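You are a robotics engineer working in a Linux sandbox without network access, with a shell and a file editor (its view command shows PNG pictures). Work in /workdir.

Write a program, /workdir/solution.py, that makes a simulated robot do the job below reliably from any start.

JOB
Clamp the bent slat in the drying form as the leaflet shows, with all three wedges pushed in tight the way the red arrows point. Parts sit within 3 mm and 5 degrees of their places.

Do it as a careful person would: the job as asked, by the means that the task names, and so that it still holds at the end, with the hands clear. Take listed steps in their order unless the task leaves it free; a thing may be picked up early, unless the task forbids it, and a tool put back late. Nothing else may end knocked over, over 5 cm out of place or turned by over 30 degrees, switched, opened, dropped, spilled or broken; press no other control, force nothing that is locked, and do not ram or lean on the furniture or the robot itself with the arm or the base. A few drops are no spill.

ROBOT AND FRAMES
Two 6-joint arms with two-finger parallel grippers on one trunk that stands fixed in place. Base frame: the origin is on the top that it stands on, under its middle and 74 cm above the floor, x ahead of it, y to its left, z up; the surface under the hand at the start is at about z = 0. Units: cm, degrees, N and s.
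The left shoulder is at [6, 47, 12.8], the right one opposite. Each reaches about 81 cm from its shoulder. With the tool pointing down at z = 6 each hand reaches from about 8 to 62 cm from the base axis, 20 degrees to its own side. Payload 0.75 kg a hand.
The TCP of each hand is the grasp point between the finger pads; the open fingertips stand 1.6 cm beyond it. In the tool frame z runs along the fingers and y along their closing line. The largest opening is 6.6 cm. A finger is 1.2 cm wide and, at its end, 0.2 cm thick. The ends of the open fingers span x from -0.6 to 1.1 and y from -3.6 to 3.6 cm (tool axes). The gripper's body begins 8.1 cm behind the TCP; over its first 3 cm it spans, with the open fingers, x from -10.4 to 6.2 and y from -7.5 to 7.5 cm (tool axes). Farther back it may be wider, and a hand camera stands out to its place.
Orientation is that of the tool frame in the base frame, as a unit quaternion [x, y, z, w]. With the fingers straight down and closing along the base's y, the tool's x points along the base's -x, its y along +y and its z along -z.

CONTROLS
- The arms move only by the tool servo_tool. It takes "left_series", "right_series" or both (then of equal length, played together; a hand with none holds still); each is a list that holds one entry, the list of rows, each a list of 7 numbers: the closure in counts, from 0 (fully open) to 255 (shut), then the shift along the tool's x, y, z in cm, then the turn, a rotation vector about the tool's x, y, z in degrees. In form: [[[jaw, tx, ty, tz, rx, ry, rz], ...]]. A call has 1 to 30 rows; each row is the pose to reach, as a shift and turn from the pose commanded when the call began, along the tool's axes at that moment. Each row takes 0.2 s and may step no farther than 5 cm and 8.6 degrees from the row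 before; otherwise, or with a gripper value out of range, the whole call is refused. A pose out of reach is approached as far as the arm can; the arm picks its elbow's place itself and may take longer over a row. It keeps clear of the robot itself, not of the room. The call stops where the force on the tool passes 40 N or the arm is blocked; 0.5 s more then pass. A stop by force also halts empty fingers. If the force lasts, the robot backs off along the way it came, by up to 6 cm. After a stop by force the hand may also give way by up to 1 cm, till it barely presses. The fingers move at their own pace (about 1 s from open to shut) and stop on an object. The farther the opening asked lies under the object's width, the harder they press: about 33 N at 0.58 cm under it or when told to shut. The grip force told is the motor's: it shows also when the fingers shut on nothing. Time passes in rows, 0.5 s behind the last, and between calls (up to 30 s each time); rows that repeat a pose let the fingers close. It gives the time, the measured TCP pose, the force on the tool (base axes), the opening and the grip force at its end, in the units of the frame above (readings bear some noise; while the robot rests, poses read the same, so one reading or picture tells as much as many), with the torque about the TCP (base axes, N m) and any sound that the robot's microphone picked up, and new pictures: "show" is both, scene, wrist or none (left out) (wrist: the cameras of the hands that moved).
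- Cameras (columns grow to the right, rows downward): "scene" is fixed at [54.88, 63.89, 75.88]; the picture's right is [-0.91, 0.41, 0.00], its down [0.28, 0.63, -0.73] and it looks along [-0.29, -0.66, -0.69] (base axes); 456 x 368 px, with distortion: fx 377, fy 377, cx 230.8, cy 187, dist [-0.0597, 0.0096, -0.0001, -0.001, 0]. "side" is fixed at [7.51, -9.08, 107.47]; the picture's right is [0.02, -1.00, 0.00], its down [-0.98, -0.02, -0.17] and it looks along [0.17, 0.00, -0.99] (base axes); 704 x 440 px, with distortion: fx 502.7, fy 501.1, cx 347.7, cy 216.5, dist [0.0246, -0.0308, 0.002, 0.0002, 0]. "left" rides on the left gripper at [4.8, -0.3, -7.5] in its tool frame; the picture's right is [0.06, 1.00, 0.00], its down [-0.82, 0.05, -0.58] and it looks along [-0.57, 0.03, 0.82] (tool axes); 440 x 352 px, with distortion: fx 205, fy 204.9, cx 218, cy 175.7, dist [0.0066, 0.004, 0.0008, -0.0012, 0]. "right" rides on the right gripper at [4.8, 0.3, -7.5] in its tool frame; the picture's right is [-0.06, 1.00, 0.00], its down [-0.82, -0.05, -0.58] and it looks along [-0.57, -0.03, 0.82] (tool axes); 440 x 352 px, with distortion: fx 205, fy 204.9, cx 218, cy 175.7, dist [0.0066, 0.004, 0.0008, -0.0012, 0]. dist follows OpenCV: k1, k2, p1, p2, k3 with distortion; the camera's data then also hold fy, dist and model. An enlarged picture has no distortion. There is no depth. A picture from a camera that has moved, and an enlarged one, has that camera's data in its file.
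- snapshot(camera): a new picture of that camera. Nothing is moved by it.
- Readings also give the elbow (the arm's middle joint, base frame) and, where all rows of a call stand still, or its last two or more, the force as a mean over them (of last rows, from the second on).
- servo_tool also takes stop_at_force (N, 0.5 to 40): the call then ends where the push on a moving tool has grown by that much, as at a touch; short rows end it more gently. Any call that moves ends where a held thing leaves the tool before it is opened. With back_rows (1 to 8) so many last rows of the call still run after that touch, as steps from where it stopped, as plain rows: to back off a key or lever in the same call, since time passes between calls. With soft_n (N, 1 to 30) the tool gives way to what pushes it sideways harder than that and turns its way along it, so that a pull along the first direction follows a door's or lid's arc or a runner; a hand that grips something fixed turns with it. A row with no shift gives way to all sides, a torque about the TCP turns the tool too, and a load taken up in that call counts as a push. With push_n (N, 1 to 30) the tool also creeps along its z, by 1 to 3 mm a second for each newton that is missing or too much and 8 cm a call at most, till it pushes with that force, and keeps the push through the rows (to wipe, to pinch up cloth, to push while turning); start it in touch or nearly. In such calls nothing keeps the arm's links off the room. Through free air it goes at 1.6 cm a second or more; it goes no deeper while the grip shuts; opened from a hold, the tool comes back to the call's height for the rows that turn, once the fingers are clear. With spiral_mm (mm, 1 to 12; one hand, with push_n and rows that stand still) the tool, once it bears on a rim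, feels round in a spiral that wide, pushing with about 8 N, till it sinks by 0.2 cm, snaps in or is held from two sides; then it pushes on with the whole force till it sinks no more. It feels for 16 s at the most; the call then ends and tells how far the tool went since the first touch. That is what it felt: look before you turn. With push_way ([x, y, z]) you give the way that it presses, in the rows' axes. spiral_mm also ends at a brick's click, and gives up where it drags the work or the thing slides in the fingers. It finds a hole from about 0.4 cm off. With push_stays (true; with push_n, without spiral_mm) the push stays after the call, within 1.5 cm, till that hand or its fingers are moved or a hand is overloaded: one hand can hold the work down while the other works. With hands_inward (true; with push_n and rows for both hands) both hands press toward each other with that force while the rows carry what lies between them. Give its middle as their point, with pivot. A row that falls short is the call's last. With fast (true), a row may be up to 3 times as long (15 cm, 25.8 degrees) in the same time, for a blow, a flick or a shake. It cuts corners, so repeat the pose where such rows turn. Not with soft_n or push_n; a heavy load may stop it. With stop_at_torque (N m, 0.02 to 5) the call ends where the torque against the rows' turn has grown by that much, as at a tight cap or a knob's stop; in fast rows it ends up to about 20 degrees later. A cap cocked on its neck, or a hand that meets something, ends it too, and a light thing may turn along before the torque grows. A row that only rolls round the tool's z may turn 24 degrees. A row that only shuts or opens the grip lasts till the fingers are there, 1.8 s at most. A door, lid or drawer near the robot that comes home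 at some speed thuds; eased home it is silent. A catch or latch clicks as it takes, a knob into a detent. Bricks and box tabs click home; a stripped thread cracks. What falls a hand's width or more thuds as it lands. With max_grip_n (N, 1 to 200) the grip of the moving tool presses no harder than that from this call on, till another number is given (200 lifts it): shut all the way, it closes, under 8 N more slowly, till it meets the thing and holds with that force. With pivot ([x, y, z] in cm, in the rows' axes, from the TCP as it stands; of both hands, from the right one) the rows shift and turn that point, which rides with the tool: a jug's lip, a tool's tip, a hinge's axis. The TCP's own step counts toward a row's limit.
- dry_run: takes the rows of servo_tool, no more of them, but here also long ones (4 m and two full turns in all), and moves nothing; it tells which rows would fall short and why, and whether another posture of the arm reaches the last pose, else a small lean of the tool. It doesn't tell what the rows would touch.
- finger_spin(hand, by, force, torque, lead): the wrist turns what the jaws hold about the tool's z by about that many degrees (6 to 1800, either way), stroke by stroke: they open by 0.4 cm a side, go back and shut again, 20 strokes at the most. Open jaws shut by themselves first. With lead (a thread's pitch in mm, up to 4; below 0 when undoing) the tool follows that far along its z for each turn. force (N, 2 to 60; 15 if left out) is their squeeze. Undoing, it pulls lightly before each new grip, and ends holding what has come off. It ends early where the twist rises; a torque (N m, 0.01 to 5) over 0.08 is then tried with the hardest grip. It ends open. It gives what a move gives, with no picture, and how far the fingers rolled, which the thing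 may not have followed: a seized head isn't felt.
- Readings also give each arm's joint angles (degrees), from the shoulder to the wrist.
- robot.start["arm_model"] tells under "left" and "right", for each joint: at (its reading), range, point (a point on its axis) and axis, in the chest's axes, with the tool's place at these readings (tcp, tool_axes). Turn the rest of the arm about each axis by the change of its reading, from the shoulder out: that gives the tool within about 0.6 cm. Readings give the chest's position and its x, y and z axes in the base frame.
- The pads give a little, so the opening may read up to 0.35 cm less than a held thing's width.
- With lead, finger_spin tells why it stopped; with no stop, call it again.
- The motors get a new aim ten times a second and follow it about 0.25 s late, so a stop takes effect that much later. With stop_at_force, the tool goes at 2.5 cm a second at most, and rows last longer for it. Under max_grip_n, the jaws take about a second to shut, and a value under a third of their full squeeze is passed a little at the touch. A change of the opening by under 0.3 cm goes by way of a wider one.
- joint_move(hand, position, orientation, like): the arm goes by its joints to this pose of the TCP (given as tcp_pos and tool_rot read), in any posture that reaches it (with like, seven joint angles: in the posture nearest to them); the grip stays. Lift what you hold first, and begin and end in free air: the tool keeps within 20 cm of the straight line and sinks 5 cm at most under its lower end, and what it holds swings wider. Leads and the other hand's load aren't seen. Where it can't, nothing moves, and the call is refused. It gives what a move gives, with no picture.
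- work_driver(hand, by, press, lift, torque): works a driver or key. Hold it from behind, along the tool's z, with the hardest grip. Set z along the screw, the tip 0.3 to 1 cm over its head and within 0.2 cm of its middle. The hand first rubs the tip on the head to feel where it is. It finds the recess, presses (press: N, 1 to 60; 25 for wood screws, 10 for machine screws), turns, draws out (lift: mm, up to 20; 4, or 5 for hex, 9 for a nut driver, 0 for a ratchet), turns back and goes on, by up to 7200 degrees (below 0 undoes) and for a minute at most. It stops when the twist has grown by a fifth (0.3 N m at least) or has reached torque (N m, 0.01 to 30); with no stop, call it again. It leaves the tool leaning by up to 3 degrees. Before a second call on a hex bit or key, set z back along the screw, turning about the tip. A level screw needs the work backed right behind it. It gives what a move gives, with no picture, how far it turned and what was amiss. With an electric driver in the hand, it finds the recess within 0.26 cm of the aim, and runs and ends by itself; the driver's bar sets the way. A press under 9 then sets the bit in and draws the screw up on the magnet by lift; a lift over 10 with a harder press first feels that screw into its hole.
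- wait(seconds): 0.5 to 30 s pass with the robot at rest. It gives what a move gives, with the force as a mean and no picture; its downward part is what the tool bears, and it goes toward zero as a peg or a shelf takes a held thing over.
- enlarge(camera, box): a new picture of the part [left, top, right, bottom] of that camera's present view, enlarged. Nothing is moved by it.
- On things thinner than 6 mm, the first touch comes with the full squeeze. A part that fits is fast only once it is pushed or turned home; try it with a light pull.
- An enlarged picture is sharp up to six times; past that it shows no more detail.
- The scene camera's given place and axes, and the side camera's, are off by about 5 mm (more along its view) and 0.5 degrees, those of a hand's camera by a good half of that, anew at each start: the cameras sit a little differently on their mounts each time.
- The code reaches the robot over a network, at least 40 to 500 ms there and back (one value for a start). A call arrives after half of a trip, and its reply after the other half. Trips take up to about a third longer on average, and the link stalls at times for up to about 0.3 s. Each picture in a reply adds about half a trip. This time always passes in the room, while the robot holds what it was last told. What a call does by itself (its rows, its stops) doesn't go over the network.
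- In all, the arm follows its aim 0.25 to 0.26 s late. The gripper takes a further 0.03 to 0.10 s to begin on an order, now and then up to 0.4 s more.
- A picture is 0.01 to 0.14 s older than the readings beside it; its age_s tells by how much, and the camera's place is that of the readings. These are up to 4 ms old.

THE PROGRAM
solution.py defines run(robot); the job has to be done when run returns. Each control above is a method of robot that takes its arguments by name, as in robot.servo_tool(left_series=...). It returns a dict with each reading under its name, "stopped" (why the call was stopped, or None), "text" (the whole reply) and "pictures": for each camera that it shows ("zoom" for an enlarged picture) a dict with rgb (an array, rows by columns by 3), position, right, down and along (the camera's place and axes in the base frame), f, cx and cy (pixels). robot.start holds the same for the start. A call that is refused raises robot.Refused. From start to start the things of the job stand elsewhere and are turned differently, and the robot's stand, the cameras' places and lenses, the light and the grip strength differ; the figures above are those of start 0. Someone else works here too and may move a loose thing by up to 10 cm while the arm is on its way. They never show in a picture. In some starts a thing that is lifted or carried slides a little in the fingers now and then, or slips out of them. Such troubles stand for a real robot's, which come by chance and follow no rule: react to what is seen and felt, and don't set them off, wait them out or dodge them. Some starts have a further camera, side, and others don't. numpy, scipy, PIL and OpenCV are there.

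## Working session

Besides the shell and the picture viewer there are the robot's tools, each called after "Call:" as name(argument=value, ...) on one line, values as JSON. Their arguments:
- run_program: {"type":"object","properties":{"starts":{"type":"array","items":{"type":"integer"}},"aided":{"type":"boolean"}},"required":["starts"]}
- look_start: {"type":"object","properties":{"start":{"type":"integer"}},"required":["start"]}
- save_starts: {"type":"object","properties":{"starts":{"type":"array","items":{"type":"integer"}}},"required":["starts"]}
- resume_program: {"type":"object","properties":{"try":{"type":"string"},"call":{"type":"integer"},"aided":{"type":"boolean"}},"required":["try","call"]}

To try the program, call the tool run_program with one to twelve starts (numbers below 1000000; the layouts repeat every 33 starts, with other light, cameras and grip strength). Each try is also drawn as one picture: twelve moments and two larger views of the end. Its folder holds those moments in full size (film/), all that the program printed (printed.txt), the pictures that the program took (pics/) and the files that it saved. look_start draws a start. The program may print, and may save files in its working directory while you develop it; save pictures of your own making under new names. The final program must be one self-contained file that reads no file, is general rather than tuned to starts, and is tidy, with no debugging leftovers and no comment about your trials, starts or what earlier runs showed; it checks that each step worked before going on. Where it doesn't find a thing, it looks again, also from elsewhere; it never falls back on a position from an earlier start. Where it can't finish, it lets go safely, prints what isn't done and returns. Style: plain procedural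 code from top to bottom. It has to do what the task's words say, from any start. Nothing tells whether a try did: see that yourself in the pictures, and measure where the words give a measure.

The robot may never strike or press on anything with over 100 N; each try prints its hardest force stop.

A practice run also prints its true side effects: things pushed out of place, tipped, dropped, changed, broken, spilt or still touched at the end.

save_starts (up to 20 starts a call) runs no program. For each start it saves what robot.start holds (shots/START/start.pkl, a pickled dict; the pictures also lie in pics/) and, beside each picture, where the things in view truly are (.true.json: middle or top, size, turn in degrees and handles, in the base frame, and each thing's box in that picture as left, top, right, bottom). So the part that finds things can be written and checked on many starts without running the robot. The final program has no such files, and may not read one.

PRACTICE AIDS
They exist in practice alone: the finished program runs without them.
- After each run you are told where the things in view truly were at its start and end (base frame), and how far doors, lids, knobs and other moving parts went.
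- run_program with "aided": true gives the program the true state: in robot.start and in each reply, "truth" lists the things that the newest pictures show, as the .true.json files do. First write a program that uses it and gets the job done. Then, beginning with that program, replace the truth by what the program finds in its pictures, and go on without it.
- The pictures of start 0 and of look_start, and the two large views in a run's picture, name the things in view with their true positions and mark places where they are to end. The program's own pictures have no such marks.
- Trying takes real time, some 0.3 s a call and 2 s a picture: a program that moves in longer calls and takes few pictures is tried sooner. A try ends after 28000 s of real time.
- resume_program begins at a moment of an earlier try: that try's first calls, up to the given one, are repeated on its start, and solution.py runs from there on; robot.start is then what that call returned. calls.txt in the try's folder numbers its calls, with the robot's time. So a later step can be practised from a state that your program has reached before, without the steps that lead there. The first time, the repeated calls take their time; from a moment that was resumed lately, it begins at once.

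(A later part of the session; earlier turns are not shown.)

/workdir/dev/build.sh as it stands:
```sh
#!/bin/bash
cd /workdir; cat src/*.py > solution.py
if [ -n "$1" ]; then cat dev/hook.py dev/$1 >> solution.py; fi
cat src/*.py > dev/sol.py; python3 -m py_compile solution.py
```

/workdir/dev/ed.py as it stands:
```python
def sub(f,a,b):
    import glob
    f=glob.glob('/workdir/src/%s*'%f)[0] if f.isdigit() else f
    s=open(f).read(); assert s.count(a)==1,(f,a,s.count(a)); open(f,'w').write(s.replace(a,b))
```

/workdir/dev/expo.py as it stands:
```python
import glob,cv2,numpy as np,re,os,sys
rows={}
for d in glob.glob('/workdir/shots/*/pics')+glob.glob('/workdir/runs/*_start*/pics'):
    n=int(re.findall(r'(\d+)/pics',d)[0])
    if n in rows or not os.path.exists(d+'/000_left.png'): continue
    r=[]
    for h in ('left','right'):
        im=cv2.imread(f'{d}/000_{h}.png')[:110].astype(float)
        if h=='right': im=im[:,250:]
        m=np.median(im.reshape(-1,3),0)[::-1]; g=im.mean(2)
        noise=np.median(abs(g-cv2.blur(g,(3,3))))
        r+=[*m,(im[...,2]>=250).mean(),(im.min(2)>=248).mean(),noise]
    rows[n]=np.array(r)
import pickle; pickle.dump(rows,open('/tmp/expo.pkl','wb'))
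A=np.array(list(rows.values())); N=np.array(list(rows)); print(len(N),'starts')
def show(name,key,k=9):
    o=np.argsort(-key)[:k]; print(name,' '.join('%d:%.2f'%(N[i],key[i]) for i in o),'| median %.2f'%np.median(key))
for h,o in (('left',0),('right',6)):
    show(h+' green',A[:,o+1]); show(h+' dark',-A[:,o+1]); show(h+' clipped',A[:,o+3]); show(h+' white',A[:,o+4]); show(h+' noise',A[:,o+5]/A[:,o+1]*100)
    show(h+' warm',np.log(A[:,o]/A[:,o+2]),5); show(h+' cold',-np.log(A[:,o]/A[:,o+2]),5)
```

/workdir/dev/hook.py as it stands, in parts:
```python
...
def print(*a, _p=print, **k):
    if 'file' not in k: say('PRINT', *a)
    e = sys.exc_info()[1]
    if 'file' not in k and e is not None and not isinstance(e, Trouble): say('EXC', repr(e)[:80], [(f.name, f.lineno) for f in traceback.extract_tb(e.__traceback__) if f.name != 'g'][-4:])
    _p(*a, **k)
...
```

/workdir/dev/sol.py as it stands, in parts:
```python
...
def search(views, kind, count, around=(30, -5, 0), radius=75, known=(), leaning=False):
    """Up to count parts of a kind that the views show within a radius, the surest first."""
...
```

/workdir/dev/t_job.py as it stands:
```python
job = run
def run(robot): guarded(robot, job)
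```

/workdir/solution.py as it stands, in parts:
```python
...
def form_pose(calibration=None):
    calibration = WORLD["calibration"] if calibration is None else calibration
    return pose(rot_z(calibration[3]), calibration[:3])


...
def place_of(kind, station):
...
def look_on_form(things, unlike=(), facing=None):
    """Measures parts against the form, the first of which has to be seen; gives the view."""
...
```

Call:
run_program(starts=[358,1012,1011,1016,1004,1003], aided=true)

```text
start 358: the program ran to its end; ended at 1214 s after 890 calls; force stops 0; side effects: none; picture: runs/066_start358/film.png
truly, at the start (base frame, cm): bent slat middle [31.2, 21.7, 2.6], turned -174.0 degrees; curved clamping block middle [47.7, 32.1, 1.5], turned 179.0 degrees; bench dog middle [24.1, -17.8, 3.8], turned 33.0 degrees; wedge middle [30.1, -34.4, 2.1], turned 87.0 degrees; bench dog middle [49.7, -24.2, 3.8], turned 70.0 degrees; wedge middle [46.6, -11.7, 2.1], turned -117.0 degrees; bench dog middle [47.0, 5.1, 3.8], turned -41.0 degrees; wedge middle [46.6, -32.9, 2.1], turned 175.0 degrees; dog stand middle [35.0, -25.0, 1.3], turned -90.0 degrees; leaflet middle [61.6, 2.3, 13.3], turned -90.0 degrees
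truly, at the end (base frame, cm): bent slat middle [36.5, -1.6, 5.4], turned -90.0 degrees; curved clamping block middle [35.0, -1.7, 4.3], turned -90.0 degrees; bench dog middle [29.3, -1.2, 4.6], turned -56.0 degrees; wedge middle [31.4, -1.3, 4.9], turned -95.0 degrees; bench dog middle [30.9, -12.4, 4.6], turned 11.0 degrees; wedge middle [33.0, -11.8, 4.9], turned -77.0 degrees; bench dog middle [31.1, 10.0, 4.6], turned 11.0 degrees; wedge middle [33.1, 9.3, 4.9], turned -113.0 degrees; dog stand middle [35.0, -25.0, 1.3], turned -90.0 degrees; narrow slat middle [39.7, 64.7, 1.0], turned -3.0 degrees
trouble: the wedge isn't in the fingers as it should be
trouble: the right arm was stopped on its way: stopped in row 2 (right hand): the held thing left the tool; the commanded pose is now the measured one
the slat is clamped

start 1012: the program ran to its end; ended at 822 s after 610 calls; force stops 0; side effects: none; picture: runs/066_start1012/film.png
truly, at the start (base frame, cm): bent slat middle [48.7, 5.8, 2.6], turned -93.0 degrees; curved clamping block middle [43.4, 31.5, 1.5], turned -9.0 degrees; bench dog middle [43.4, -32.3, 3.8], turned -90.0 degrees; wedge middle [11.4, -14.7, 2.1], turned 140.0 degrees; bench dog middle [33.4, -37.4, 3.8], turned 53.0 degrees; wedge middle [55.5, -36.3, 2.1], turned 162.0 degrees; bench dog middle [15.5, -22.0, 3.8], turned -1.0 degrees; wedge middle [18.3, -40.7, 2.1], turned 93.0 degrees; dog stand middle [35.0, -25.0, 1.3], turned -90.0 degrees; round peg middle [47.0, 64.0, 2.3], turned -90.0 degrees; narrow slat middle [39.7, 64.7, 1.0], turned -3.0 degrees; wide splat middle [31.2, 64.7, 1.0], turned -1.0 degrees; peg stand middle [47.0, 66.5, 0.9], turned -90.0 degrees; round peg middle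 [47.0, 69.0, 2.3], turned -90.0 degrees; narrow slat middle [22.5, 64.7, 1.0], turned 2.0 degrees
truly, at the end (base frame, cm): bent slat middle [36.5, -1.6, 5.4], turned -90.0 degrees; curved clamping block middle [35.0, -1.4, 4.3], turned -90.0 degrees; bench dog middle [29.3, -1.2, 4.6], turned 177.0 degrees; wedge middle [31.4, -1.3, 4.9], turned -96.0 degrees; bench dog middle [31.0, -12.5, 4.6], turned -43.0 degrees; wedge middle [33.1, 9.2, 4.9], turned -114.0 degrees; bench dog middle [31.1, 9.9, 4.6], turned 106.0 degrees; wedge middle [33.0, -11.9, 4.9], turned -78.0 degrees; dog stand middle [35.0, -25.0, 1.3], turned -90.0 degrees; wide splat middle [31.2, 64.7, 1.0], turned -1.0 degrees; narrow slat middle [22.5, 64.7, 1.0], turned 2.0 degrees; narrow slat middle [39.7, 64.7, 1.0], turned -3.0 degrees; round peg middle [47.0, 64.0, 2.3], turned -90.0 degrees; peg stand middle [47.0, 66.5, 0.9], turned -90.0 degrees; round peg middle [47.0, 69.0, 2.3], turned -90.0 degrees
the slat is clamped

start 1011: the program ran to its end; ended at 831 s after 498 calls; force stops 0; side effects: none; picture: runs/066_start1011/film.png
truly, at the start (base frame, cm): bent slat middle [23.4, 26.3, 2.6], turned -165.0 degrees; curved clamping block middle [34.9, 37.0, 1.5], turned -179.0 degrees; bench dog middle [39.4, -14.4, 3.8], turned -161.0 degrees; wedge middle [32.3, -44.1, 2.1], turned 55.0 degrees; bench dog middle [8.8, -8.0, 3.8], turned -73.0 degrees; wedge middle [3.3, -19.4, 2.1], turned 109.0 degrees; bench dog middle [18.4, -40.9, 3.8], turned 117.0 degrees; wedge middle [37.8, -33.6, 2.1], turned 113.0 degrees; dog stand middle [25.0, -25.0, 1.3], turned -90.0 degrees; leaflet middle [52.7, -1.5, 13.3], turned -90.0 degrees
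truly, at the end (base frame, cm): bent slat middle [26.5, -1.3, 5.4], turned -90.0 degrees; curved clamping block middle [25.0, -1.4, 4.3], turned -90.0 degrees; bench dog middle [21.1, 10.0, 4.6], turned -169.0 degrees; wedge middle [21.3, -1.5, 4.9], turned -95.0 degrees; bench dog middle [21.0, -12.4, 4.6], turned 169.0 degrees; wedge middle [3.3, -19.4, 2.1], turned 109.0 degrees; bench dog middle [19.3, -1.2, 4.6], turned -67.0 degrees; wedge middle [23.1, 9.2, 4.9], turned -114.0 degrees; dog stand middle [25.0, -25.0, 1.3], turned -90.0 degrees; round peg middle [37.0, 64.0, 2.3], turned -90.0 degrees; narrow slat middle [29.7, 64.7, 1.0], turned -3.0 degrees; wide splat middle [21.2, 64.7, 1.0], turned -1.0 degrees; peg stand middle [37.0, 66.5, 0.9], turned -90.0 degrees; round peg middle [37.0, 69.0, 2.3], turned -90.0 degrees; narrow slat middle [12.5, 64.7, 1.0], turned 2.0 degrees
trouble: the wedge can't be measured against its dog
trouble: there is no way to grip the dog and bring it to its place
trouble: there is no way to grip the dog and bring it to its place
trouble: there is no way to grip the dog and bring it to its place
trouble: there is no way to grip the dog and bring it to its place
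not done: dog 2, dog 3, wedge 1, wedge 2, wedge 3

start 1016: the program ran to its end; ended at 868 s after 576 calls; force stops 0; side effects: none; picture: runs/066_start1016/film.png
truly, at the start (base frame, cm): bent slat middle [35.3, 16.6, 2.6], turned -180.0 degrees; curved clamping block middle [44.5, 29.0, 1.5], turned -175.0 degrees; bench dog middle [22.0, -23.5, 3.8], turned 50.0 degrees; wedge middle [45.3, -38.6, 2.1], turned -164.0 degrees; bench dog middle [47.2, -30.4, 3.8], turned 24.0 degrees; wedge middle [13.0, -33.8, 2.1], turned 41.0 degrees; bench dog middle [22.8, -45.8, 3.8], turned -166.0 degrees; wedge middle [19.3, -11.3, 2.1], turned -5.0 degrees; round peg middle [47.0, 59.0, 2.3], turned -90.0 degrees; narrow slat middle [39.7, 59.7, 1.0], turned -3.0 degrees; wide splat middle [31.2, 59.7, 1.0], turned -1.0 degrees; peg stand middle [47.0, 61.5, 0.9], turned -90.0 degrees; round peg middle [47.0, 64.0, 2.3], turned -90.0 degrees; narrow slat middle [22.5, 59.7, 1.0], turned 2.0 degrees; dog stand middle [35.0, -30.0, 1.3], turned -90.0 degrees
truly, at the end (base frame, cm): bent slat middle [36.5, -6.7, 5.4], turned -90.0 degrees; curved clamping block middle [35.0, -6.6, 4.3], turned -90.0 degrees; bench dog middle [31.1, 5.0, 4.6], turned -11.0 degrees; wedge middle [33.1, 4.2, 4.9], turned -113.0 degrees; bench dog middle [29.3, -6.3, 4.6], turned -57.0 degrees; wedge middle [33.0, -16.9, 4.9], turned -78.0 degrees; bench dog middle [31.0, -17.4, 4.6], turned 47.0 degrees; wedge middle [31.4, -6.3, 4.9], turned -95.0 degrees; dog stand middle [35.0, -30.0, 1.3], turned -90.0 degrees; wide splat middle [31.2, 59.7, 1.0], turned -1.0 degrees; narrow slat middle [22.5, 59.7, 1.0], turned 2.0 degrees; narrow slat middle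 [39.7, 59.7, 1.0], turned -3.0 degrees; round peg middle [47.0, 59.0, 2.3], turned -90.0 degrees; peg stand middle [47.0, 61.5, 0.9], turned -90.0 degrees; round peg middle [47.0, 64.0, 2.3], turned -90.0 degrees
the slat is clamped

start 1004: the program ran to its end; ended at 990 s after 600 calls; force stops 0; side effects: none; picture: runs/066_start1004/film.png
truly, at the start (base frame, cm): bent slat middle [28.9, 15.8, 2.6], turned 173.0 degrees; curved clamping block middle [31.2, 33.9, 1.5], turned -32.0 degrees; bench dog middle [12.9, -22.7, 3.8], turned -29.0 degrees; wedge middle [32.6, -40.1, 2.1], turned 14.0 degrees; bench dog middle [39.3, -38.1, 3.8], turned -102.0 degrees; wedge middle [1.9, -15.7, 2.1], turned 48.0 degrees; bench dog middle [14.2, -11.8, 3.8], turned 120.0 degrees; wedge middle [10.9, -31.8, 2.1], turned 33.0 degrees; round peg middle [42.0, 59.0, 2.3], turned -90.0 degrees; dog stand middle [30.0, -30.0, 1.3], turned -90.0 degrees; narrow slat middle [34.7, 59.7, 1.0], turned -3.0 degrees; peg stand middle [42.0, 61.5, 0.9], turned -90.0 degrees; round peg middle [42.0, 64.0, 2.3], turned -90.0 degrees; wide splat middle [26.2, 59.7, 1.0], turned -1.0 degrees; leaflet middle [54.8, -16.7, 13.3], turned -84.0 degrees; narrow slat middle [17.5, 59.7, 1.0], turned 2.0 degrees
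truly, at the end (base frame, cm): bent slat middle [31.5, -6.3, 5.4], turned -90.0 degrees; curved clamping block middle [30.0, -6.3, 4.3], turned -90.0 degrees; bench dog middle [24.3, -6.2, 4.6], turned -6.0 degrees; wedge middle [28.0, -16.9, 4.9], turned -78.0 degrees; bench dog middle [26.1, 4.9, 4.6], turned -138.0 degrees; wedge middle [28.1, 4.2, 4.9], turned -114.0 degrees; bench dog middle [26.0, -17.5, 4.6], turned 167.0 degrees; wedge middle [26.4, -6.3, 4.9], turned -96.0 degrees; dog stand middle [30.0, -30.0, 1.3], turned -90.0 degrees; wide splat middle [26.2, 59.7, 1.0], turned -1.0 degrees; narrow slat middle [34.7, 59.7, 1.0], turned -3.0 degrees; narrow slat middle [17.5, 59.7, 1.0], turned 2.0 degrees; peg stand middle [42.0, 61.5, 0.9], turned -90.0 degrees; round peg middle [42.0, 64.0, 2.3], turned -90.0 degrees; leaflet middle [54.8, -16.7, 13.3], turned -84.0 degrees
the slat is clamped

start 1003: the program ran to its end; ended at 969 s after 651 calls; force stops 0; side effects: none; picture: runs/066_start1003/film.png
truly, at the start (base frame, cm): bent slat middle [18.9, 3.2, 2.6], turned -93.0 degrees; curved clamping block middle [31.8, 34.6, 1.5], turned -177.0 degrees; bench dog middle [47.8, -25.4, 3.8], turned 175.0 degrees; wedge middle [10.7, -25.8, 2.1], turned -136.0 degrees; bench dog middle [19.1, -14.7, 3.8], turned -177.0 degrees; wedge middle [30.8, -38.8, 2.1], turned 131.0 degrees; bench dog middle [14.0, -35.5, 3.8], turned 119.0 degrees; wedge middle [52.7, -31.1, 2.1], turned 80.0 degrees; wide splat middle [31.2, 64.7, 1.0], turned -1.0 degrees; narrow slat middle [22.5, 64.7, 1.0], turned 2.0 degrees; narrow slat middle [39.7, 64.7, 1.0], turned -3.0 degrees; dog stand middle [35.0, -25.0, 1.3], turned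 -90.0 degrees; peg stand middle [47.0, 66.5, 0.9], turned -90.0 degrees
truly, at the end (base frame, cm): bent slat middle [36.5, -1.4, 5.4], turned -90.0 degrees; curved clamping block middle [35.0, -1.6, 4.3], turned -90.0 degrees; bench dog middle [31.1, 9.9, 4.6], turned 124.0 degrees; wedge middle [31.4, -1.3, 4.9], turned -96.0 degrees; bench dog middle [29.3, -1.2, 4.6], turned -45.0 degrees; wedge middle [33.1, 9.2, 4.9], turned -113.0 degrees; bench dog middle [31.0, -12.5, 4.6], turned -174.0 degrees; wedge middle [33.0, -11.9, 4.9], turned -78.0 degrees; dog stand middle [35.0, -25.0, 1.3], turned -90.0 degrees; wide splat middle [31.2, 64.7, 1.0], turned -1.0 degrees; narrow slat middle [22.5, 64.7, 1.0], turned 2.0 degrees; narrow slat middle [39.7, 64.7, 1.0], turned -3.0 degrees; peg stand middle [47.0, 66.5, 0.9], turned -90.0 degrees
trouble: the right arm was stopped on its way: stopped in row 1 (right hand): the held thing left the tool; the commanded pose is now the measured one
the slat is clamped
```

```bash
cd /workdir && cp solution_final_d.py solution.py; grep -n "STEP\|PRINT\| ERROR" runs/066_start1011/out.txt | cut -c1-150; echo; awk '/STEP wedge 1/{f=1} f' runs/066_start1011/out.txt | cut -c1-210 | head -70
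```

```text
7: 102.2 STEP slat None
20: 154.8  ERROR slat None [-4.05  0.08  0.06 -0.05  0.41  1.48]
30: 193.4  ERROR slat None [ 0.    0.17  0.02  0.12  0.34 -0.24]
31: 193.4 STEP block None
44: 241.7  ERROR block None [-3.16  0.16 -0.09  0.06 -0.3  -0.03]
54: 275.3  ERROR block None [-0.05  0.1  -0.14  0.07 -0.15 -0.12]
55: 275.3 STEP dog 0
75: 328.6  ERROR dog 0 [ 0.01  0.22 -0.12 -0.18  0.38 -0.  ]
76: 328.6 STEP dog 1
93: 384.4  ERROR dog 1 [ 0.04 -0.04 -0.35  0.04  0.02  0.  ]
94: 384.4 STEP dog 2
116: 468.1  ERROR dog 2 [ 0.11  0.06 -0.29 -0.05  0.07  0.  ]
117: 468.1 STEP wedge 0
166: 604.9 STEP wedge 1
192: 703.4 PRINT trouble: the wedge can't be measured against its dog
194: 717.2 STEP slat None
197: 722.3  ERROR slat None [-0.01  0.14  0.04 -0.02  0.03 -0.51]
198: 722.3 STEP block None
201: 727.6  ERROR block None [-0.12  0.14 -0.03 -0.2  -0.03 -0.14]
202: 727.6 STEP dog 0
205: 731.7  ERROR dog 0 [-0.04 -0.03  0.12  0.57 -0.38 -0.  ]
206: 731.7 STEP dog 1
209: 731.7 PRINT trouble: there is no way to grip the dog and bring it to its place
210: 743.5 STEP slat None
213: 749.3  ERROR slat None [-0.03  0.14  0.04 -0.03  0.06 -0.47]
214: 749.3 STEP block None
217: 754.7  ERROR block None [-0.11  0.14 -0.03 -0.16 -0.08 -0.16]
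218: 754.7 STEP dog 0
221: 758.6  ERROR dog 0 [-0.06 -0.07  0.17  0.53 -0.53 -0.  ]
222: 758.6 STEP dog 1
225: 758.6 PRINT trouble: there is no way to grip the dog and bring it to its place
226: 771.0 STEP slat None
229: 776.7  ERROR slat None [-0.02  0.15  0.04 -0.03  0.04 -0.52]
230: 776.7 STEP block None
233: 782.1  ERROR block None [-0.12  0.13 -0.03 -0.15 -0.09 -0.16]
234: 782.1 STEP dog 0
237: 786.0  ERROR dog 0 [-0.06 -0.05  0.15  0.69 -0.39 -0.  ]
238: 786.0 STEP dog 1
241: 786.0 PRINT trouble: there is no way to grip the dog and bring it to its place
242: 798.5 STEP slat None
245: 804.2  ERROR slat None [-0.03  0.15  0.04 -0.03  0.05 -0.48]
246: 804.2 STEP block None
249: 809.6  ERROR block None [-0.11  0.14 -0.03 -0.21 -0.06 -0.21]
250: 809.6 STEP dog 0
253: 813.5  ERROR dog 0 [-0.05 -0.05  0.17  0.53 -0.48 -0.  ]
254: 813.5 STEP dog 1
257: 813.5 PRINT trouble: there is no way to grip the dog and bring it to its place
258: 830.8 PRINT not done: dog 2, dog 3, wedge 1, wedge 2, wedge 3

 604.9 STEP wedge 1
 604.9   plan wedge [ 32.65 -43.81   1.87] cost 1.8 right 6 True cpu 0.4
 604.9   plan wedge [  3.13 -19.26   1.83] cost 3.9 right 6 True cpu 0.4
 604.9  PICK wedge right [ 33.4  -42.7    4.54] yaw 56.3 tilt 0.2 -> [21.04 -4.21  7.4 ] yaw -95.1 tilt 0.0
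 619.0    lies wedge True v[94] share 1.00 n 90  change [-0.02  0.01  0.02 -0.04  0.11 -1.26]
 623.5    lies wedge True v[96] share 1.00 n 90  change [ 0.02  0.02  0.06 -0.    0.08  0.33]
 627.5     feel right beyond 0 left [-0.03 -0.01 -0.01] F [0.7, -1.2, 2.1]
 630.8  pick wedge True opening 2.08
 641.8    in hand v[98] share 1.00 n 75 change [ 0.02 -0.08 -0.07  0.46  0.66 -0.8 ] opening 2.08
 641.8    form v[97] share 0.96 n 46 [ 0.13  0.04 -0.01 -0.07  0.02 -0.1 ]
 658.9     feel right beyond 0 left [0.08 0.06 0.27] F [0.5, -0.5, 1.1]
 663.2     feel right beyond 0.1 left [ 0.    0.   -0.01] F [-0.9, -3.9, 0.3]
 663.2  let go right [ 0.06 -0.14 -0.02 -0.33  0.28 -0.02] F [-0.9, -3.9, 0.3]
 673.0    form v[99] share 0.98 n 244 [ 0.04 -0.02  0.02 -0.09  0.03 -0.09]
 673.0    lies wedge True v[100] share 0.97 n 84  change [-0.08 -0.11 -0.06  0.24 -0.11  0.22]
 673.0    lies dog True v[100] share 1.00 n 71  change [ 0.17  0.11  0.01 -0.27  0.61 -0.34]
 673.0   offset 1 -1.886 right w [-1.79 -0.09 -0.06  0.24 -0.11  0.22] d [ 0.21  0.08 -0.34 -0.23  0.64] view -87
 677.6    form v[101] share 0.94 n 205 [ 0.05 -0.11 -0.03 -0.22 -0.03 -0.14]
 677.6    lies wedge True v[102] share 0.99 n 74  change [-0.01 -0.04 -0.05 -0.35 -0.07  0.48]
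 677.6    lies dog True v[102] share 0.89 n 59  change [ 0.22 -0.03  0.04  0.31  0.05  0.15]
 677.6   offset 1 -1.879 right w [-1.8  -0.13 -0.11 -0.11 -0.18  0.7 ] d [ 0.43  0.04 -0.31  0.08  0.68] view -102
 677.6  EXCESS 1 -1.802
 677.6  push wedge right [21.07 -7.42  5.63] yaw 90.7 tilt 16.0 length 1.80
 691.2     feel right beyond 0 left [ 0.04 -0.    0.09] F [0.7, 0.5, 2.6]
 703.4  PUSHED wedge from 0.00 to 1.50 went 1.556
 703.4   creep 0.20>0.27 0.20>0.23 0.08>0.02 0.07>0.18
 703.4 PRINT trouble: the wedge can't be measured against its dog
 717.2   search wedge [103, 104] ['[21.17 -1.55  4.61] yaw 86.0 tilt 0.5 t0.45'] cpu 0.6
 717.2 STEP slat None
 722.3    form v[105] share 0.88 n 131 [-0.02  0.    0.01 -0.08  0.11  0.03]
 722.3    lies slat True v[105] share 0.81 n 100 ['0.70', '0.69', '0.70'] change [-0.01  0.14  0.04 -0.02  0.03 -0.51]
 722.3  ERROR slat None [-0.01  0.14  0.04 -0.02  0.03 -0.51]
 722.3 STEP block None
 727.6    form v[106] share 0.90 n 115 [ 0.09  0.03  0.   -0.06  0.05 -0.21]
 727.6    lies block True v[106] share 0.91 n 105  change [-0.12  0.14 -0.03 -0.2  -0.03 -0.14]
 727.6  ERROR block None [-0.12  0.14 -0.03 -0.2  -0.03 -0.14]
 727.6 STEP dog 0
 731.7    form v[107] share 0.85 n 83 [ 0.09 -0.03 -0.01 -0.15  0.04 -0.17]
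 731.7    lies dog True v[108] share 0.88 n 68  change [-0.04 -0.03  0.12  0.57 -0.38 -0.88]
 731.7  ERROR dog 0 [-0.04 -0.03  0.12  0.57 -0.38 -0.  ]
 731.7 STEP dog 1
 731.7   plan dog [19.57 -1.13  4.11] cost inf None None True cpu 4.3
 731.7   plan dog [19.57 -1.13  4.11] cost inf None None True cpu 4.2
 731.7 PRINT trouble: there is no way to grip the dog and bring it to its place
 743.5 STEP slat None
 749.3    form v[109] share 0.91 n 135 [-0.02  0.    0.01 -0.07  0.13 -0.05]
 749.3    lies slat True v[109] share 0.81 n 100 ['0.69', '0.70', '0.69'] change [-0.03  0.14  0.04 -0.03  0.06 -0.47]
 749.3  ERROR slat None [-0.03  0.14  0.04 -0.03  0.06 -0.47]
 749.3 STEP block None
 754.7    form v[110] share 0.89 n 116 [ 0.1   0.03  0.03  0.02  0.04 -0.19]
 754.7    lies block True v[110] share 0.91 n 107  change [-0.11  0.14 -0.03 -0.16 -0.08 -0.16]
 754.7  ERROR block None [-0.11  0.14 -0.03 -0.16 -0.08 -0.16]
 754.7 STEP dog 0
 758.6    form v[111] share 0.86 n 83 [ 0.08 -0.01 -0.02 -0.16  0.03 -0.16]
 758.6    lies dog True v[112] share 0.88 n 68  change [-0.06 -0.07  0.17  0.53 -0.53 -0.86]
 758.6  ERROR dog 0 [-0.06 -0.07  0.17  0.53 -0.53 -0.  ]
 758.6 STEP dog 1
 758.6   plan dog [19.57 -1.13  4.11] cost inf None None True cpu 4.6
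 758.6   plan dog [19.57 -1.13  4.11] cost inf None None True cpu 4.6
 758.6 PRINT trouble: there is no way to grip the dog and bring it to its place
 771.0 STEP slat None
 776.7    form v[113] share 0.92 n 131 [ 0.01 -0.01 -0.   -0.09  0.12 -0.04]
 776.7    lies slat True v[113] share 0.81 n 100 ['0.74', '0.75', '0.69'] change [-0.02  0.15  0.04 -0.03  0.04 -0.52]
 776.7  ERROR slat None [-0.02  0.15  0.04 -0.03  0.04 -0.52]
 776.7 STEP block None
 782.1    form v[114] share 0.88 n 115 [ 0.1   0.05  0.04  0.03  0.03 -0.16]
 782.1    lies block True v[114] share 0.92 n 108  change [-0.12  0.13 -0.03 -0.15 -0.09 -0.16]
 782.1  ERROR block None [-0.12  0.13 -0.03 -0.15 -0.09 -0.16]
 782.1 STEP dog 0
 786.0    form v[115] share 0.85 n 82 [ 0.1   0.01 -0.01 -0.14  0.02 -0.13]
```

```bash
cd /workdir && python3 - <<'E'
import glob,re,numpy as np
np.set_printoptions(precision=2,suppress=True,linewidth=200)
W,D,N=[],[],[]
for f in sorted(glob.glob('runs/0[3-6]*/out.txt')):
    for l in open(f,errors='ignore'):
        m=re.search(r'offset \d \S+ \w+ w \[(.*?)\] d \[(.*?)\]',l)
        if m: W.append(list(map(float,m[1].split()))); D.append(list(map(float,m[2].split()))); N.append(f.split('/')[1])
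W,D=np.array(W),np.array(D); print(len(W),len(set(N)))
q=[0,0.1,1,50,99,99.9,100]
for name,v in (('dog lateral',np.hypot(D[:,0],D[:,1])),('dog z',D[:,2]),('dog tilt',np.hypot(D[:,3],D[:,4])),('wedge y',W[:,1]),('wedge z',W[:,2]),('wedge tilt',np.hypot(W[:,3],W[:,4])),('wedge yaw',W[:,5])): print(name,np.percentile(v,q))
o=np.argsort(-np.hypot(D[:,0],D[:,1]))[:6]
for i in o: print(N[i],D[i])
for kind in ('dog','slat','block'):
    E=np.array([list(map(float,re.search(r'\[(.*?)\]',l)[1].split())) for f in glob.glob('runs/0[3-6]*/out.txt') for l in open(f,errors='ignore') if ' ERROR '+kind in l])
    if kind!='dog': E=E[E[:,0]>-1]
    print(kind,len(E)); print(np.percentile(E,[0,1,99,100],axis=0))
E
grep -h "PRINT" runs/0[4-6]*/out.txt | sed -E 's/^ *[0-9.]+ PRINT //' | cut -c1-90 | sort | uniq -c | sort -rn | head -30
```

```text
1272 54
dog lateral [0.   0.   0.01 0.09 0.27 0.42 0.44]
dog z [-0.34 -0.32 -0.28 -0.11  0.01  0.13  0.21]
dog tilt [0.03 0.04 0.08 0.44 1.32 1.51 1.56]
wedge y [-0.16 -0.16 -0.13  0.    0.16  0.25  0.28]
wedge z [-0.21 -0.19 -0.17 -0.1  -0.03 -0.02 -0.02]
wedge tilt [0.02 0.03 0.08 0.43 0.88 1.11 1.13]
wedge yaw [-3.46 -3.18 -2.28 -0.03  1.15  2.31  2.74]
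066_start1004 [ 0.44  0.01 -0.29  0.28 -0.19]
066_start1011 [ 0.43  0.04 -0.31  0.08  0.68]
040_start35 [ 0.38  0.09 -0.28  0.01  0.23]
040_start35 [ 0.38  0.05 -0.31 -0.03 -0.45]
040_start35 [ 0.34  0.04 -0.33 -0.17 -0.13]
038_start15 [ 0.29  0.04 -0.24  0.01  1.11]
dog 410
[[-0.1  -0.21 -0.36 -0.72 -0.67  0.  ]
 [-0.06 -0.14 -0.33 -0.54 -0.39  0.  ]
 [ 0.14  0.22  0.12  0.68  0.66 -0.  ]
 [ 0.17  0.23  0.24  0.94  0.86  0.  ]]
slat 163
[[-0.13 -0.23 -0.01 -0.87 -0.33 -0.93]
 [-0.11 -0.2  -0.01 -0.75 -0.3  -0.89]
 [ 0.01  0.4   0.1   0.28  0.34  0.46]
 [ 0.01  0.44  0.1   0.3   0.42  0.48]]
block 153
[[-0.31 -0.71 -0.14 -0.22 -2.06 -0.48]
 [-0.27 -0.65 -0.13 -0.2  -1.8  -0.44]
 [-0.05  0.23  0.22  0.36  0.11  1.27]
 [-0.05  0.24  0.29  0.41  0.12  1.41]]
     39 the slat is clamped
     17 the command stays as estimated: it found no way there; nothing moved
      5 trouble: the wedge isn't in the fingers as it should be
      5 trouble: the left arm doesn't get to where it was sent
      4 trouble: there is no way to grip the wedge and bring it to its place
      4 trouble: there is no way to grip the dog and bring it to its place
      4 trouble: the slat isn't seen at its place
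      4 trouble: the right arm can't be calibrated on the form
      4 trouble: no block is found
      3 trouble: the right arm was stopped on its way: stopped in row 1 (right hand): the held thi
      2 trouble: the dog's pin doesn't go into its hole
      2 not done: slat, block, dog 1, dog 2, dog 3, wedge 1, wedge 2, wedge 3
      1 trouble: the wedge can't be measured against its dog
      1 trouble: the wedge can't be made out in the hand
      1 trouble: the right arm was stopped on its way: stopped in row 8 (right hand): the held thi
      1 trouble: the right arm was stopped on its way: stopped in row 21 (right hand): the held th
      1 trouble: the right arm was stopped on its way: stopped in row 2 (right hand): the held thi
      1 trouble: the right arm was stopped on its way: stopped in row 13 (right hand): the held th
      1 trouble: the left arm was stopped on its way: stopped in row 2 (left hand): the held thing
      1 trouble: the fingers don't get round the wedge
      1 trouble: the block isn't seen at its place
      1 trouble: the block isn't in the fingers as it should be
      1 trouble: row 1 steps farther than a row can; nothing moved
      1 the left arm isn't parked: the left arm doesn't get to where it was sent
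      1 not done: wedge 3
      1 not done: dog 2, dog 3, wedge 1, wedge 2, wedge 3
      1 not done: block, dog 1, dog 2, dog 3, wedge 1, wedge 2, wedge 3
```

```bash
cd /workdir && grep -l "command stays\|can't be calibrated\|steps farther\|doesn't get to where" runs/0[4-6]*/out.txt | tr '\n' ' '; echo; grep " ERROR block" runs/0[3-6]*/out.txt | awk -F'[][]' '{split($2,a," "); if (a[1]>-1 && (a[2]<-0.35 || a[2]>0.35 || a[5]<-1)) print}' | cut -c1-140;  grep " ERROR slat" runs/0[3-6]*/out.txt | awk -F'[][]' '{split($2,a," "); if (a[1]>-1 && (a[2]<-0.35 || a[2]>0.35)) print}' | cut -c1-140; grep -B7 -A3 "PRINT trouble: the slat isn't seen" runs/063_start126/out.txt | cut -c1-200;  grep -B12 "PRINT trouble: the dog's pin" runs/0[4-6]*/out.txt | cut -c1-180 | tail -14
```

```text
runs/053_start110/out.txt runs/055_start110/out.txt 
runs/030_start3/out.txt: 972.1  ERROR block None [-0.11 -0.53  0.05  0.31 -1.07  1.02]
runs/030_start3/out.txt:2056.2  ERROR block None [-0.15 -0.38  0.01  0.37 -1.02  0.81]
runs/031_start3/out.txt:1116.2  ERROR block None [-0.2  -0.58  0.13  0.31 -1.46  1.17]
runs/031_start3/out.txt:1130.2  ERROR block None [-0.24 -0.63  0.19  0.27 -1.71  1.21]
runs/031_start3/out.txt:1144.2  ERROR block None [-0.28 -0.67  0.25  0.29 -1.89  1.34]
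runs/031_start3/out.txt:1158.1  ERROR block None [-0.31 -0.71  0.29  0.31 -2.06  1.41]
runs/038_start13/out.txt: 972.6  ERROR block None [-0.13 -0.38 -0.01  0.02 -0.04  0.8 ]
runs/038_start18/out.txt:1250.6  ERROR block None [-0.13 -0.42 -0.   -0.04 -0.09  0.71]
runs/040_start50/out.txt: 903.5  ERROR block None [-0.15 -0.37 -0.    0.08 -0.05  0.74]
runs/041_start51/out.txt: 515.1  ERROR block None [-0.13 -0.36 -0.03 -0.04 -0.29  0.62]
runs/041_start51/out.txt: 977.5  ERROR block None [-0.15 -0.37 -0.02 -0.02 -0.17  0.65]
runs/041_start51/out.txt:1249.3  ERROR block None [-0.15 -0.4  -0.02 -0.04 -0.15  0.71]
runs/041_start51/out.txt:1479.5  ERROR block None [-0.16 -0.37 -0.01 -0.09 -0.06  0.63]
runs/063_start127/out.txt: 752.7  ERROR block None [-0.15 -0.38 -0.    0.07 -0.06  0.83]
runs/063_start391/out.txt: 910.6  ERROR block None [-0.14 -0.36 -0.    0.01 -0.08  0.68]
runs/066_start358/out.txt: 934.6  ERROR block None [-0.12 -0.48  0.    0.06 -0.21  0.91]
runs/031_start3/out.txt:1110.4  ERROR slat None [-0.03  0.36  0.1  -0.62 -0.21 -0.77]
runs/031_start3/out.txt:1124.3  ERROR slat None [-0.03  0.37  0.09 -0.72 -0.2  -0.81]
runs/031_start3/out.txt:1138.3  ERROR slat None [-0.03  0.44  0.09 -0.79 -0.19 -0.93]
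runs/031_start3/out.txt:1152.3  ERROR slat None [-0.03  0.44  0.08 -0.87 -0.17 -0.93]
 136.2    form v[25] share 0.78 n 152 [ 0.01  0.03 -0.01 -0.04  0.01  0.08]
 136.2    lies slat False v[25] share 0.34 n 68 ['0.39', '0.40', '0.33'] change [0. 0. 0. 0. 0. 0.]
 136.2  still there False
 139.7    form v[26] share 0.85 n 315 [-0.    0.03 -0.05  0.04 -0.02  0.11]
 139.7    lies slat False v[26] share 0.43 n 73 ['0.39', '0.40', '0.33'] change [0. 0. 0. 0. 0. 0.]
 150.3    form v[27] share 0.81 n 233 [ 0.04 -0.   -0.01 -0.   -0.12  0.11]
 150.3    lies slat False v[27] share 0.31 n 46 ['0.34', '0.28', '0.30'] change [0. 0. 0. 0. 0. 0.]
 150.3 PRINT trouble: the slat isn't seen at its place
 163.0   search slat [28, 29] ['[18.16 -7.6   5.17] yaw -5.0 tilt 0.1 t0.63'] cpu 0.3
 163.0 STEP slat None
 163.0   plan slat [18.16 -7.6   5.17] cost 0.1 right 4 True cpu 0.8
--
runs/040_start35/out.txt- 619.0     settle right left 0.18 [-0.01 -0.15 -0.15] in 0.0 s
runs/040_start35/out.txt- 622.4     feel right beyond 0 left [0.13 0.12 1.31] F [-1.2, -1.1, 10.9]
runs/040_start35/out.txt- 622.4    in hand v[81] share 1.00 n 58 change [ 0.02  0.03 -0.02  0.41  4.95  0.53] opening 2.28
runs/040_start35/out.txt- 626.2     feel right beyond 0 left [0.05 0.23 1.32] F [-2.0, -2.3, 10.8]
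runs/040_start35/out.txt- 628.3     settle right left 0.20 [0.08 0.17 0.05] in 0.0 s
runs/040_start35/out.txt- 631.2     settle right left 0.19 [-0.03 -0.11 -0.27] in 0.0 s
runs/040_start35/out.txt- 634.6     feel right beyond 0 left [0.06 0.2  1.31] F [-2.7, -1.0, 10.3]
runs/040_start35/out.txt- 634.6    in hand v[83] share 0.95 n 57 change [-0.04  0.   -0.02  0.28 -3.03 -0.27] opening 2.28
runs/040_start35/out.txt- 638.5     feel right beyond 0 left [0.11 0.05 1.31] F [0.4, -1.3, 9.9]
runs/040_start35/out.txt- 647.1     feel right beyond 0 left [0.26 0.09 1.22] F [0.2, -3.1, 12.5]
runs/040_start35/out.txt- 647.1    in hand v[85] share 0.98 n 56 change [ 0.02 -0.03 -0.01 -0.23 11.41  0.19] opening 2.28
runs/040_start35/out.txt- 651.0     feel right beyond 0 left [0.15 0.09 1.29] F [0.2, -3.7, 14.0]
runs/040_start35/out.txt: 651.0 PRINT trouble: the dog's pin doesn't go into its hole
```

```bash
cd /workdir && python3 - <<'E'
import sys; sys.path.insert(0,'dev')
from ed import sub
sub('90','return np.hypot(x, y) < 0.4 and -0.9 < z < 0.35','return np.hypot(x, y) < 0.7 and -0.9 < z < 0.35')
sub('90','''        poses.append(look_on_form([wedge, dog]''','''        dog["pose"] = form_pose() @ place_of("dog", station)
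        poses.append(look_on_form([wedge, dog]''')
sub('60','''    """Pushes a part that no grip fits round into the open, and finds it there."""
''','''    """Pushes a part that no grip fits round into the open, and finds it anew whether that works or not."""
    thing["lost"] = True
''')
E
dev/build.sh t_job.py; cp -r src src_ctx12b
cd dev; (nohup python3 kin.py 0 17 move > /tmp/kina.txt 2>&1 &); (nohup python3 kin.py 17 33 move > /tmp/kinb.txt 2>&1 &)
```

```text
(no output)
```

Call:
save_starts(starts=[1020,1021,1022,1023,1024,1025,1026,1027,1028,1029,1030,1031,1032,1033,1034,1035,1036,1037,1038,1039])

```text
shots/1020: start.pkl, pics/000_scene.true.json, pics/000_right.true.json, pics/000_left.true.json, pics/000_side.true.json
shots/1021: start.pkl, pics/000_scene.true.json, pics/000_right.true.json, pics/000_left.true.json, pics/000_side.true.json
shots/1022: start.pkl, pics/000_scene.true.json, pics/000_right.true.json, pics/000_left.true.json, pics/000_side.true.json
shots/1023: start.pkl, pics/000_scene.true.json, pics/000_right.true.json, pics/000_left.true.json, pics/000_side.true.json
shots/1024: start.pkl, pics/000_scene.true.json, pics/000_right.true.json, pics/000_left.true.json, pics/000_side.true.json
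shots/1025: start.pkl, pics/000_scene.true.json, pics/000_right.true.json, pics/000_left.true.json, pics/000_side.true.json
shots/1026: start.pkl, pics/000_scene.true.json, pics/000_right.true.json, pics/000_left.true.json, pics/000_side.true.json
shots/1027: start.pkl, pics/000_scene.true.json, pics/000_right.true.json, pics/000_left.true.json, pics/000_side.true.json
shots/1028: start.pkl, pics/000_scene.true.json, pics/000_right.true.json, pics/000_left.true.json, pics/000_side.true.json
shots/1029: start.pkl, pics/000_scene.true.json, pics/000_right.true.json, pics/000_left.true.json, pics/000_side.true.json
shots/1030: start.pkl, pics/000_scene.true.json, pics/000_right.true.json, pics/000_left.true.json, pics/000_side.true.json
shots/1031: start.pkl, pics/000_scene.true.json, pics/000_right.true.json, pics/000_left.true.json, pics/000_side.true.json
shots/1032: start.pkl, pics/000_scene.true.json, pics/000_right.true.json, pics/000_left.true.json, pics/000_side.true.json
shots/1033: start.pkl, pics/000_scene.true.json, pics/000_right.true.json, pics/000_left.true.json, pics/000_side.true.json
shots/1034: start.pkl, pics/000_scene.true.json, pics/000_right.true.json, pics/000_left.true.json, pics/000_side.true.json
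shots/1035: start.pkl, pics/000_scene.true.json, pics/000_right.true.json, pics/000_left.true.json, pics/000_side.true.json
shots/1036: start.pkl, pics/000_scene.true.json, pics/000_right.true.json, pics/000_left.true.json, pics/000_side.true.json
shots/1037: start.pkl, pics/000_scene.true.json, pics/000_right.true.json, pics/000_left.true.json, pics/000_side.true.json
shots/1038: start.pkl, pics/000_scene.true.json, pics/000_right.true.json, pics/000_left.true.json, pics/000_side.true.json
shots/1039: start.pkl, pics/000_scene.true.json, pics/000_right.true.json, pics/000_left.true.json, pics/000_side.true.json
```

```bash
cd /workdir && python3 dev/expo.py | cut -c1-150; grep -B3 -A28 "PRINT trouble: the wedge isn't in the fingers" runs/066_start358/out.txt | cut -c1-170 | grep -v "settle\|form v" | head -40
```

```text
98 starts
left green 358:248.00 1012:227.00 1016:207.00 30:197.00 19:191.00 1010:190.50 1022:188.00 14:185.00 1003:182.00 | median 156.00
left dark 1015:-114.00 1023:-115.00 23:-118.00 11:-118.00 5:-122.00 1004:-123.00 116:-123.00 1005:-124.00 1025:-129.00 | median -156.00
left clipped 358:0.88 1012:0.73 1016:0.55 114:0.34 16:0.33 1000:0.30 30:0.30 1010:0.30 128:0.27 | median 0.02
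left white 358:0.28 16:0.23 1012:0.16 1016:0.08 14:0.05 1034:0.05 114:0.03 31:0.03 30:0.03 | median 0.00
left noise 1008:0.82 1013:0.81 111:0.80 1020:0.78 3:0.77 391:0.76 1024:0.75 129:0.75 122:0.74 | median 0.56
left warm 1036:0.58 25:0.54 1023:0.52 116:0.51 128:0.50 | median 0.36
left cold 1029:-0.13 126:-0.16 16:-0.17 358:-0.21 1011:-0.22 | median -0.36
right green 124:254.00 1011:247.00 19:238.00 1016:233.00 114:223.00 127:223.00 4:217.00 1026:215.00 30:213.00 | median 167.00
right dark 112:-117.00 11:-119.00 1004:-122.00 27:-126.00 130:-129.00 125:-131.00 1007:-138.00 1003:-139.00 1030:-140.00 | median -167.00
right clipped 124:0.75 19:0.74 1016:0.68 1011:0.66 127:0.50 114:0.49 1026:0.45 1014:0.45 1012:0.43 | median 0.01
right white 124:0.27 1011:0.19 1016:0.18 120:0.14 1017:0.10 1021:0.07 19:0.07 113:0.06 1003:0.05 | median 0.00
right noise 1003:1.15 24:0.98 115:0.98 11:0.93 2:0.92 1035:0.88 0:0.86 112:0.85 125:0.85 | median 0.62
right warm 11:0.52 1030:0.51 31:0.49 117:0.45 25:0.45 | median 0.30
right cold 125:-0.12 14:-0.13 124:-0.15 1007:-0.15 1013:-0.16 | median -0.30
 398.4    lies wedge True v[70] share 1.00 n 90  change [ 0.16 -0.04 -0.03 -0.04 -0.03 -0.47]
 401.9    lies wedge True v[72] share 1.00 n 90  change [ 0.03 -0.02 -0.02  0.01 -0.03 -0.06]
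 405.4     feel right beyond 0 left [-0.11 -0.14 -0.18] F [1.2, 0.4, 2.0]
 410.2 PRINT trouble: the wedge isn't in the fingers as it should be
 410.2  let go right [-0. -0.  0.  0. -0.  0.] F [2.1, 0.4, -3.4]
 427.3   search wedge [73, 74] ['[ 46.26 -33.01   1.83] yaw -5.5 tilt 0.1 t0.85'] cpu 0.2
 427.3 STEP slat None
 436.6    lies slat True v[75] share 0.90 n 107  change [-0.02 -0.1   0.01  0.12 -0.03  0.12]
 436.6  ERROR slat None [-0.02 -0.1   0.01  0.12 -0.03  0.12]
 436.6 STEP block None
 441.4    lies block True v[76] share 0.89 n 166  change [-0.15  0.04  0.06 -0.02 -0.72 -0.09]
 441.4  ERROR block None [-0.15  0.04  0.06 -0.02 -0.72 -0.09]
 441.4 STEP dog 0
 446.2    lies dog True v[78] share 0.95 n 73  change [ 0.13  0.18 -0.17 -0.05  0.13 -1.23]
 446.2  ERROR dog 0 [ 0.13  0.18 -0.17 -0.05  0.13 -0.  ]
 446.2 STEP dog 1
 449.6    lies dog True v[80] share 0.97 n 74  change [ 0.1   0.15 -0.08  0.15  0.18  0.19]
 449.6  ERROR dog 1 [ 0.1   0.15 -0.08  0.15  0.18  0.  ]
 449.6 STEP dog 2
 453.2    lies dog True v[82] share 1.00 n 79  change [ 0.05  0.12 -0.23 -0.32  0.31  0.11]
 453.2  ERROR dog 2 [ 0.05  0.12 -0.23 -0.32  0.31  0.  ]
 453.2 STEP wedge 0
 453.2   plan wedge [ 29.74 -34.4    2.12] cost 4.3 right 3 True cpu 0.4
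 453.2   plan wedge [ 46.26 -33.01   1.83] cost 4.3 right 3 True cpu 0.4
 453.2   plan wedge [ 46.35 -11.86   1.96] cost inf None None True cpu 0.6
 453.2  PICK wedge right [ 44.28 -32.82   4.53] yaw 174.5 tilt 24.1 -> [31.66  5.67  7.43] yaw -114.0 tilt 24.0
 459.6    lies wedge True v[84] share 1.00 n 90  change [ 0.12 -0.03  0.09 -0.04 -0.02 -0.29]
```

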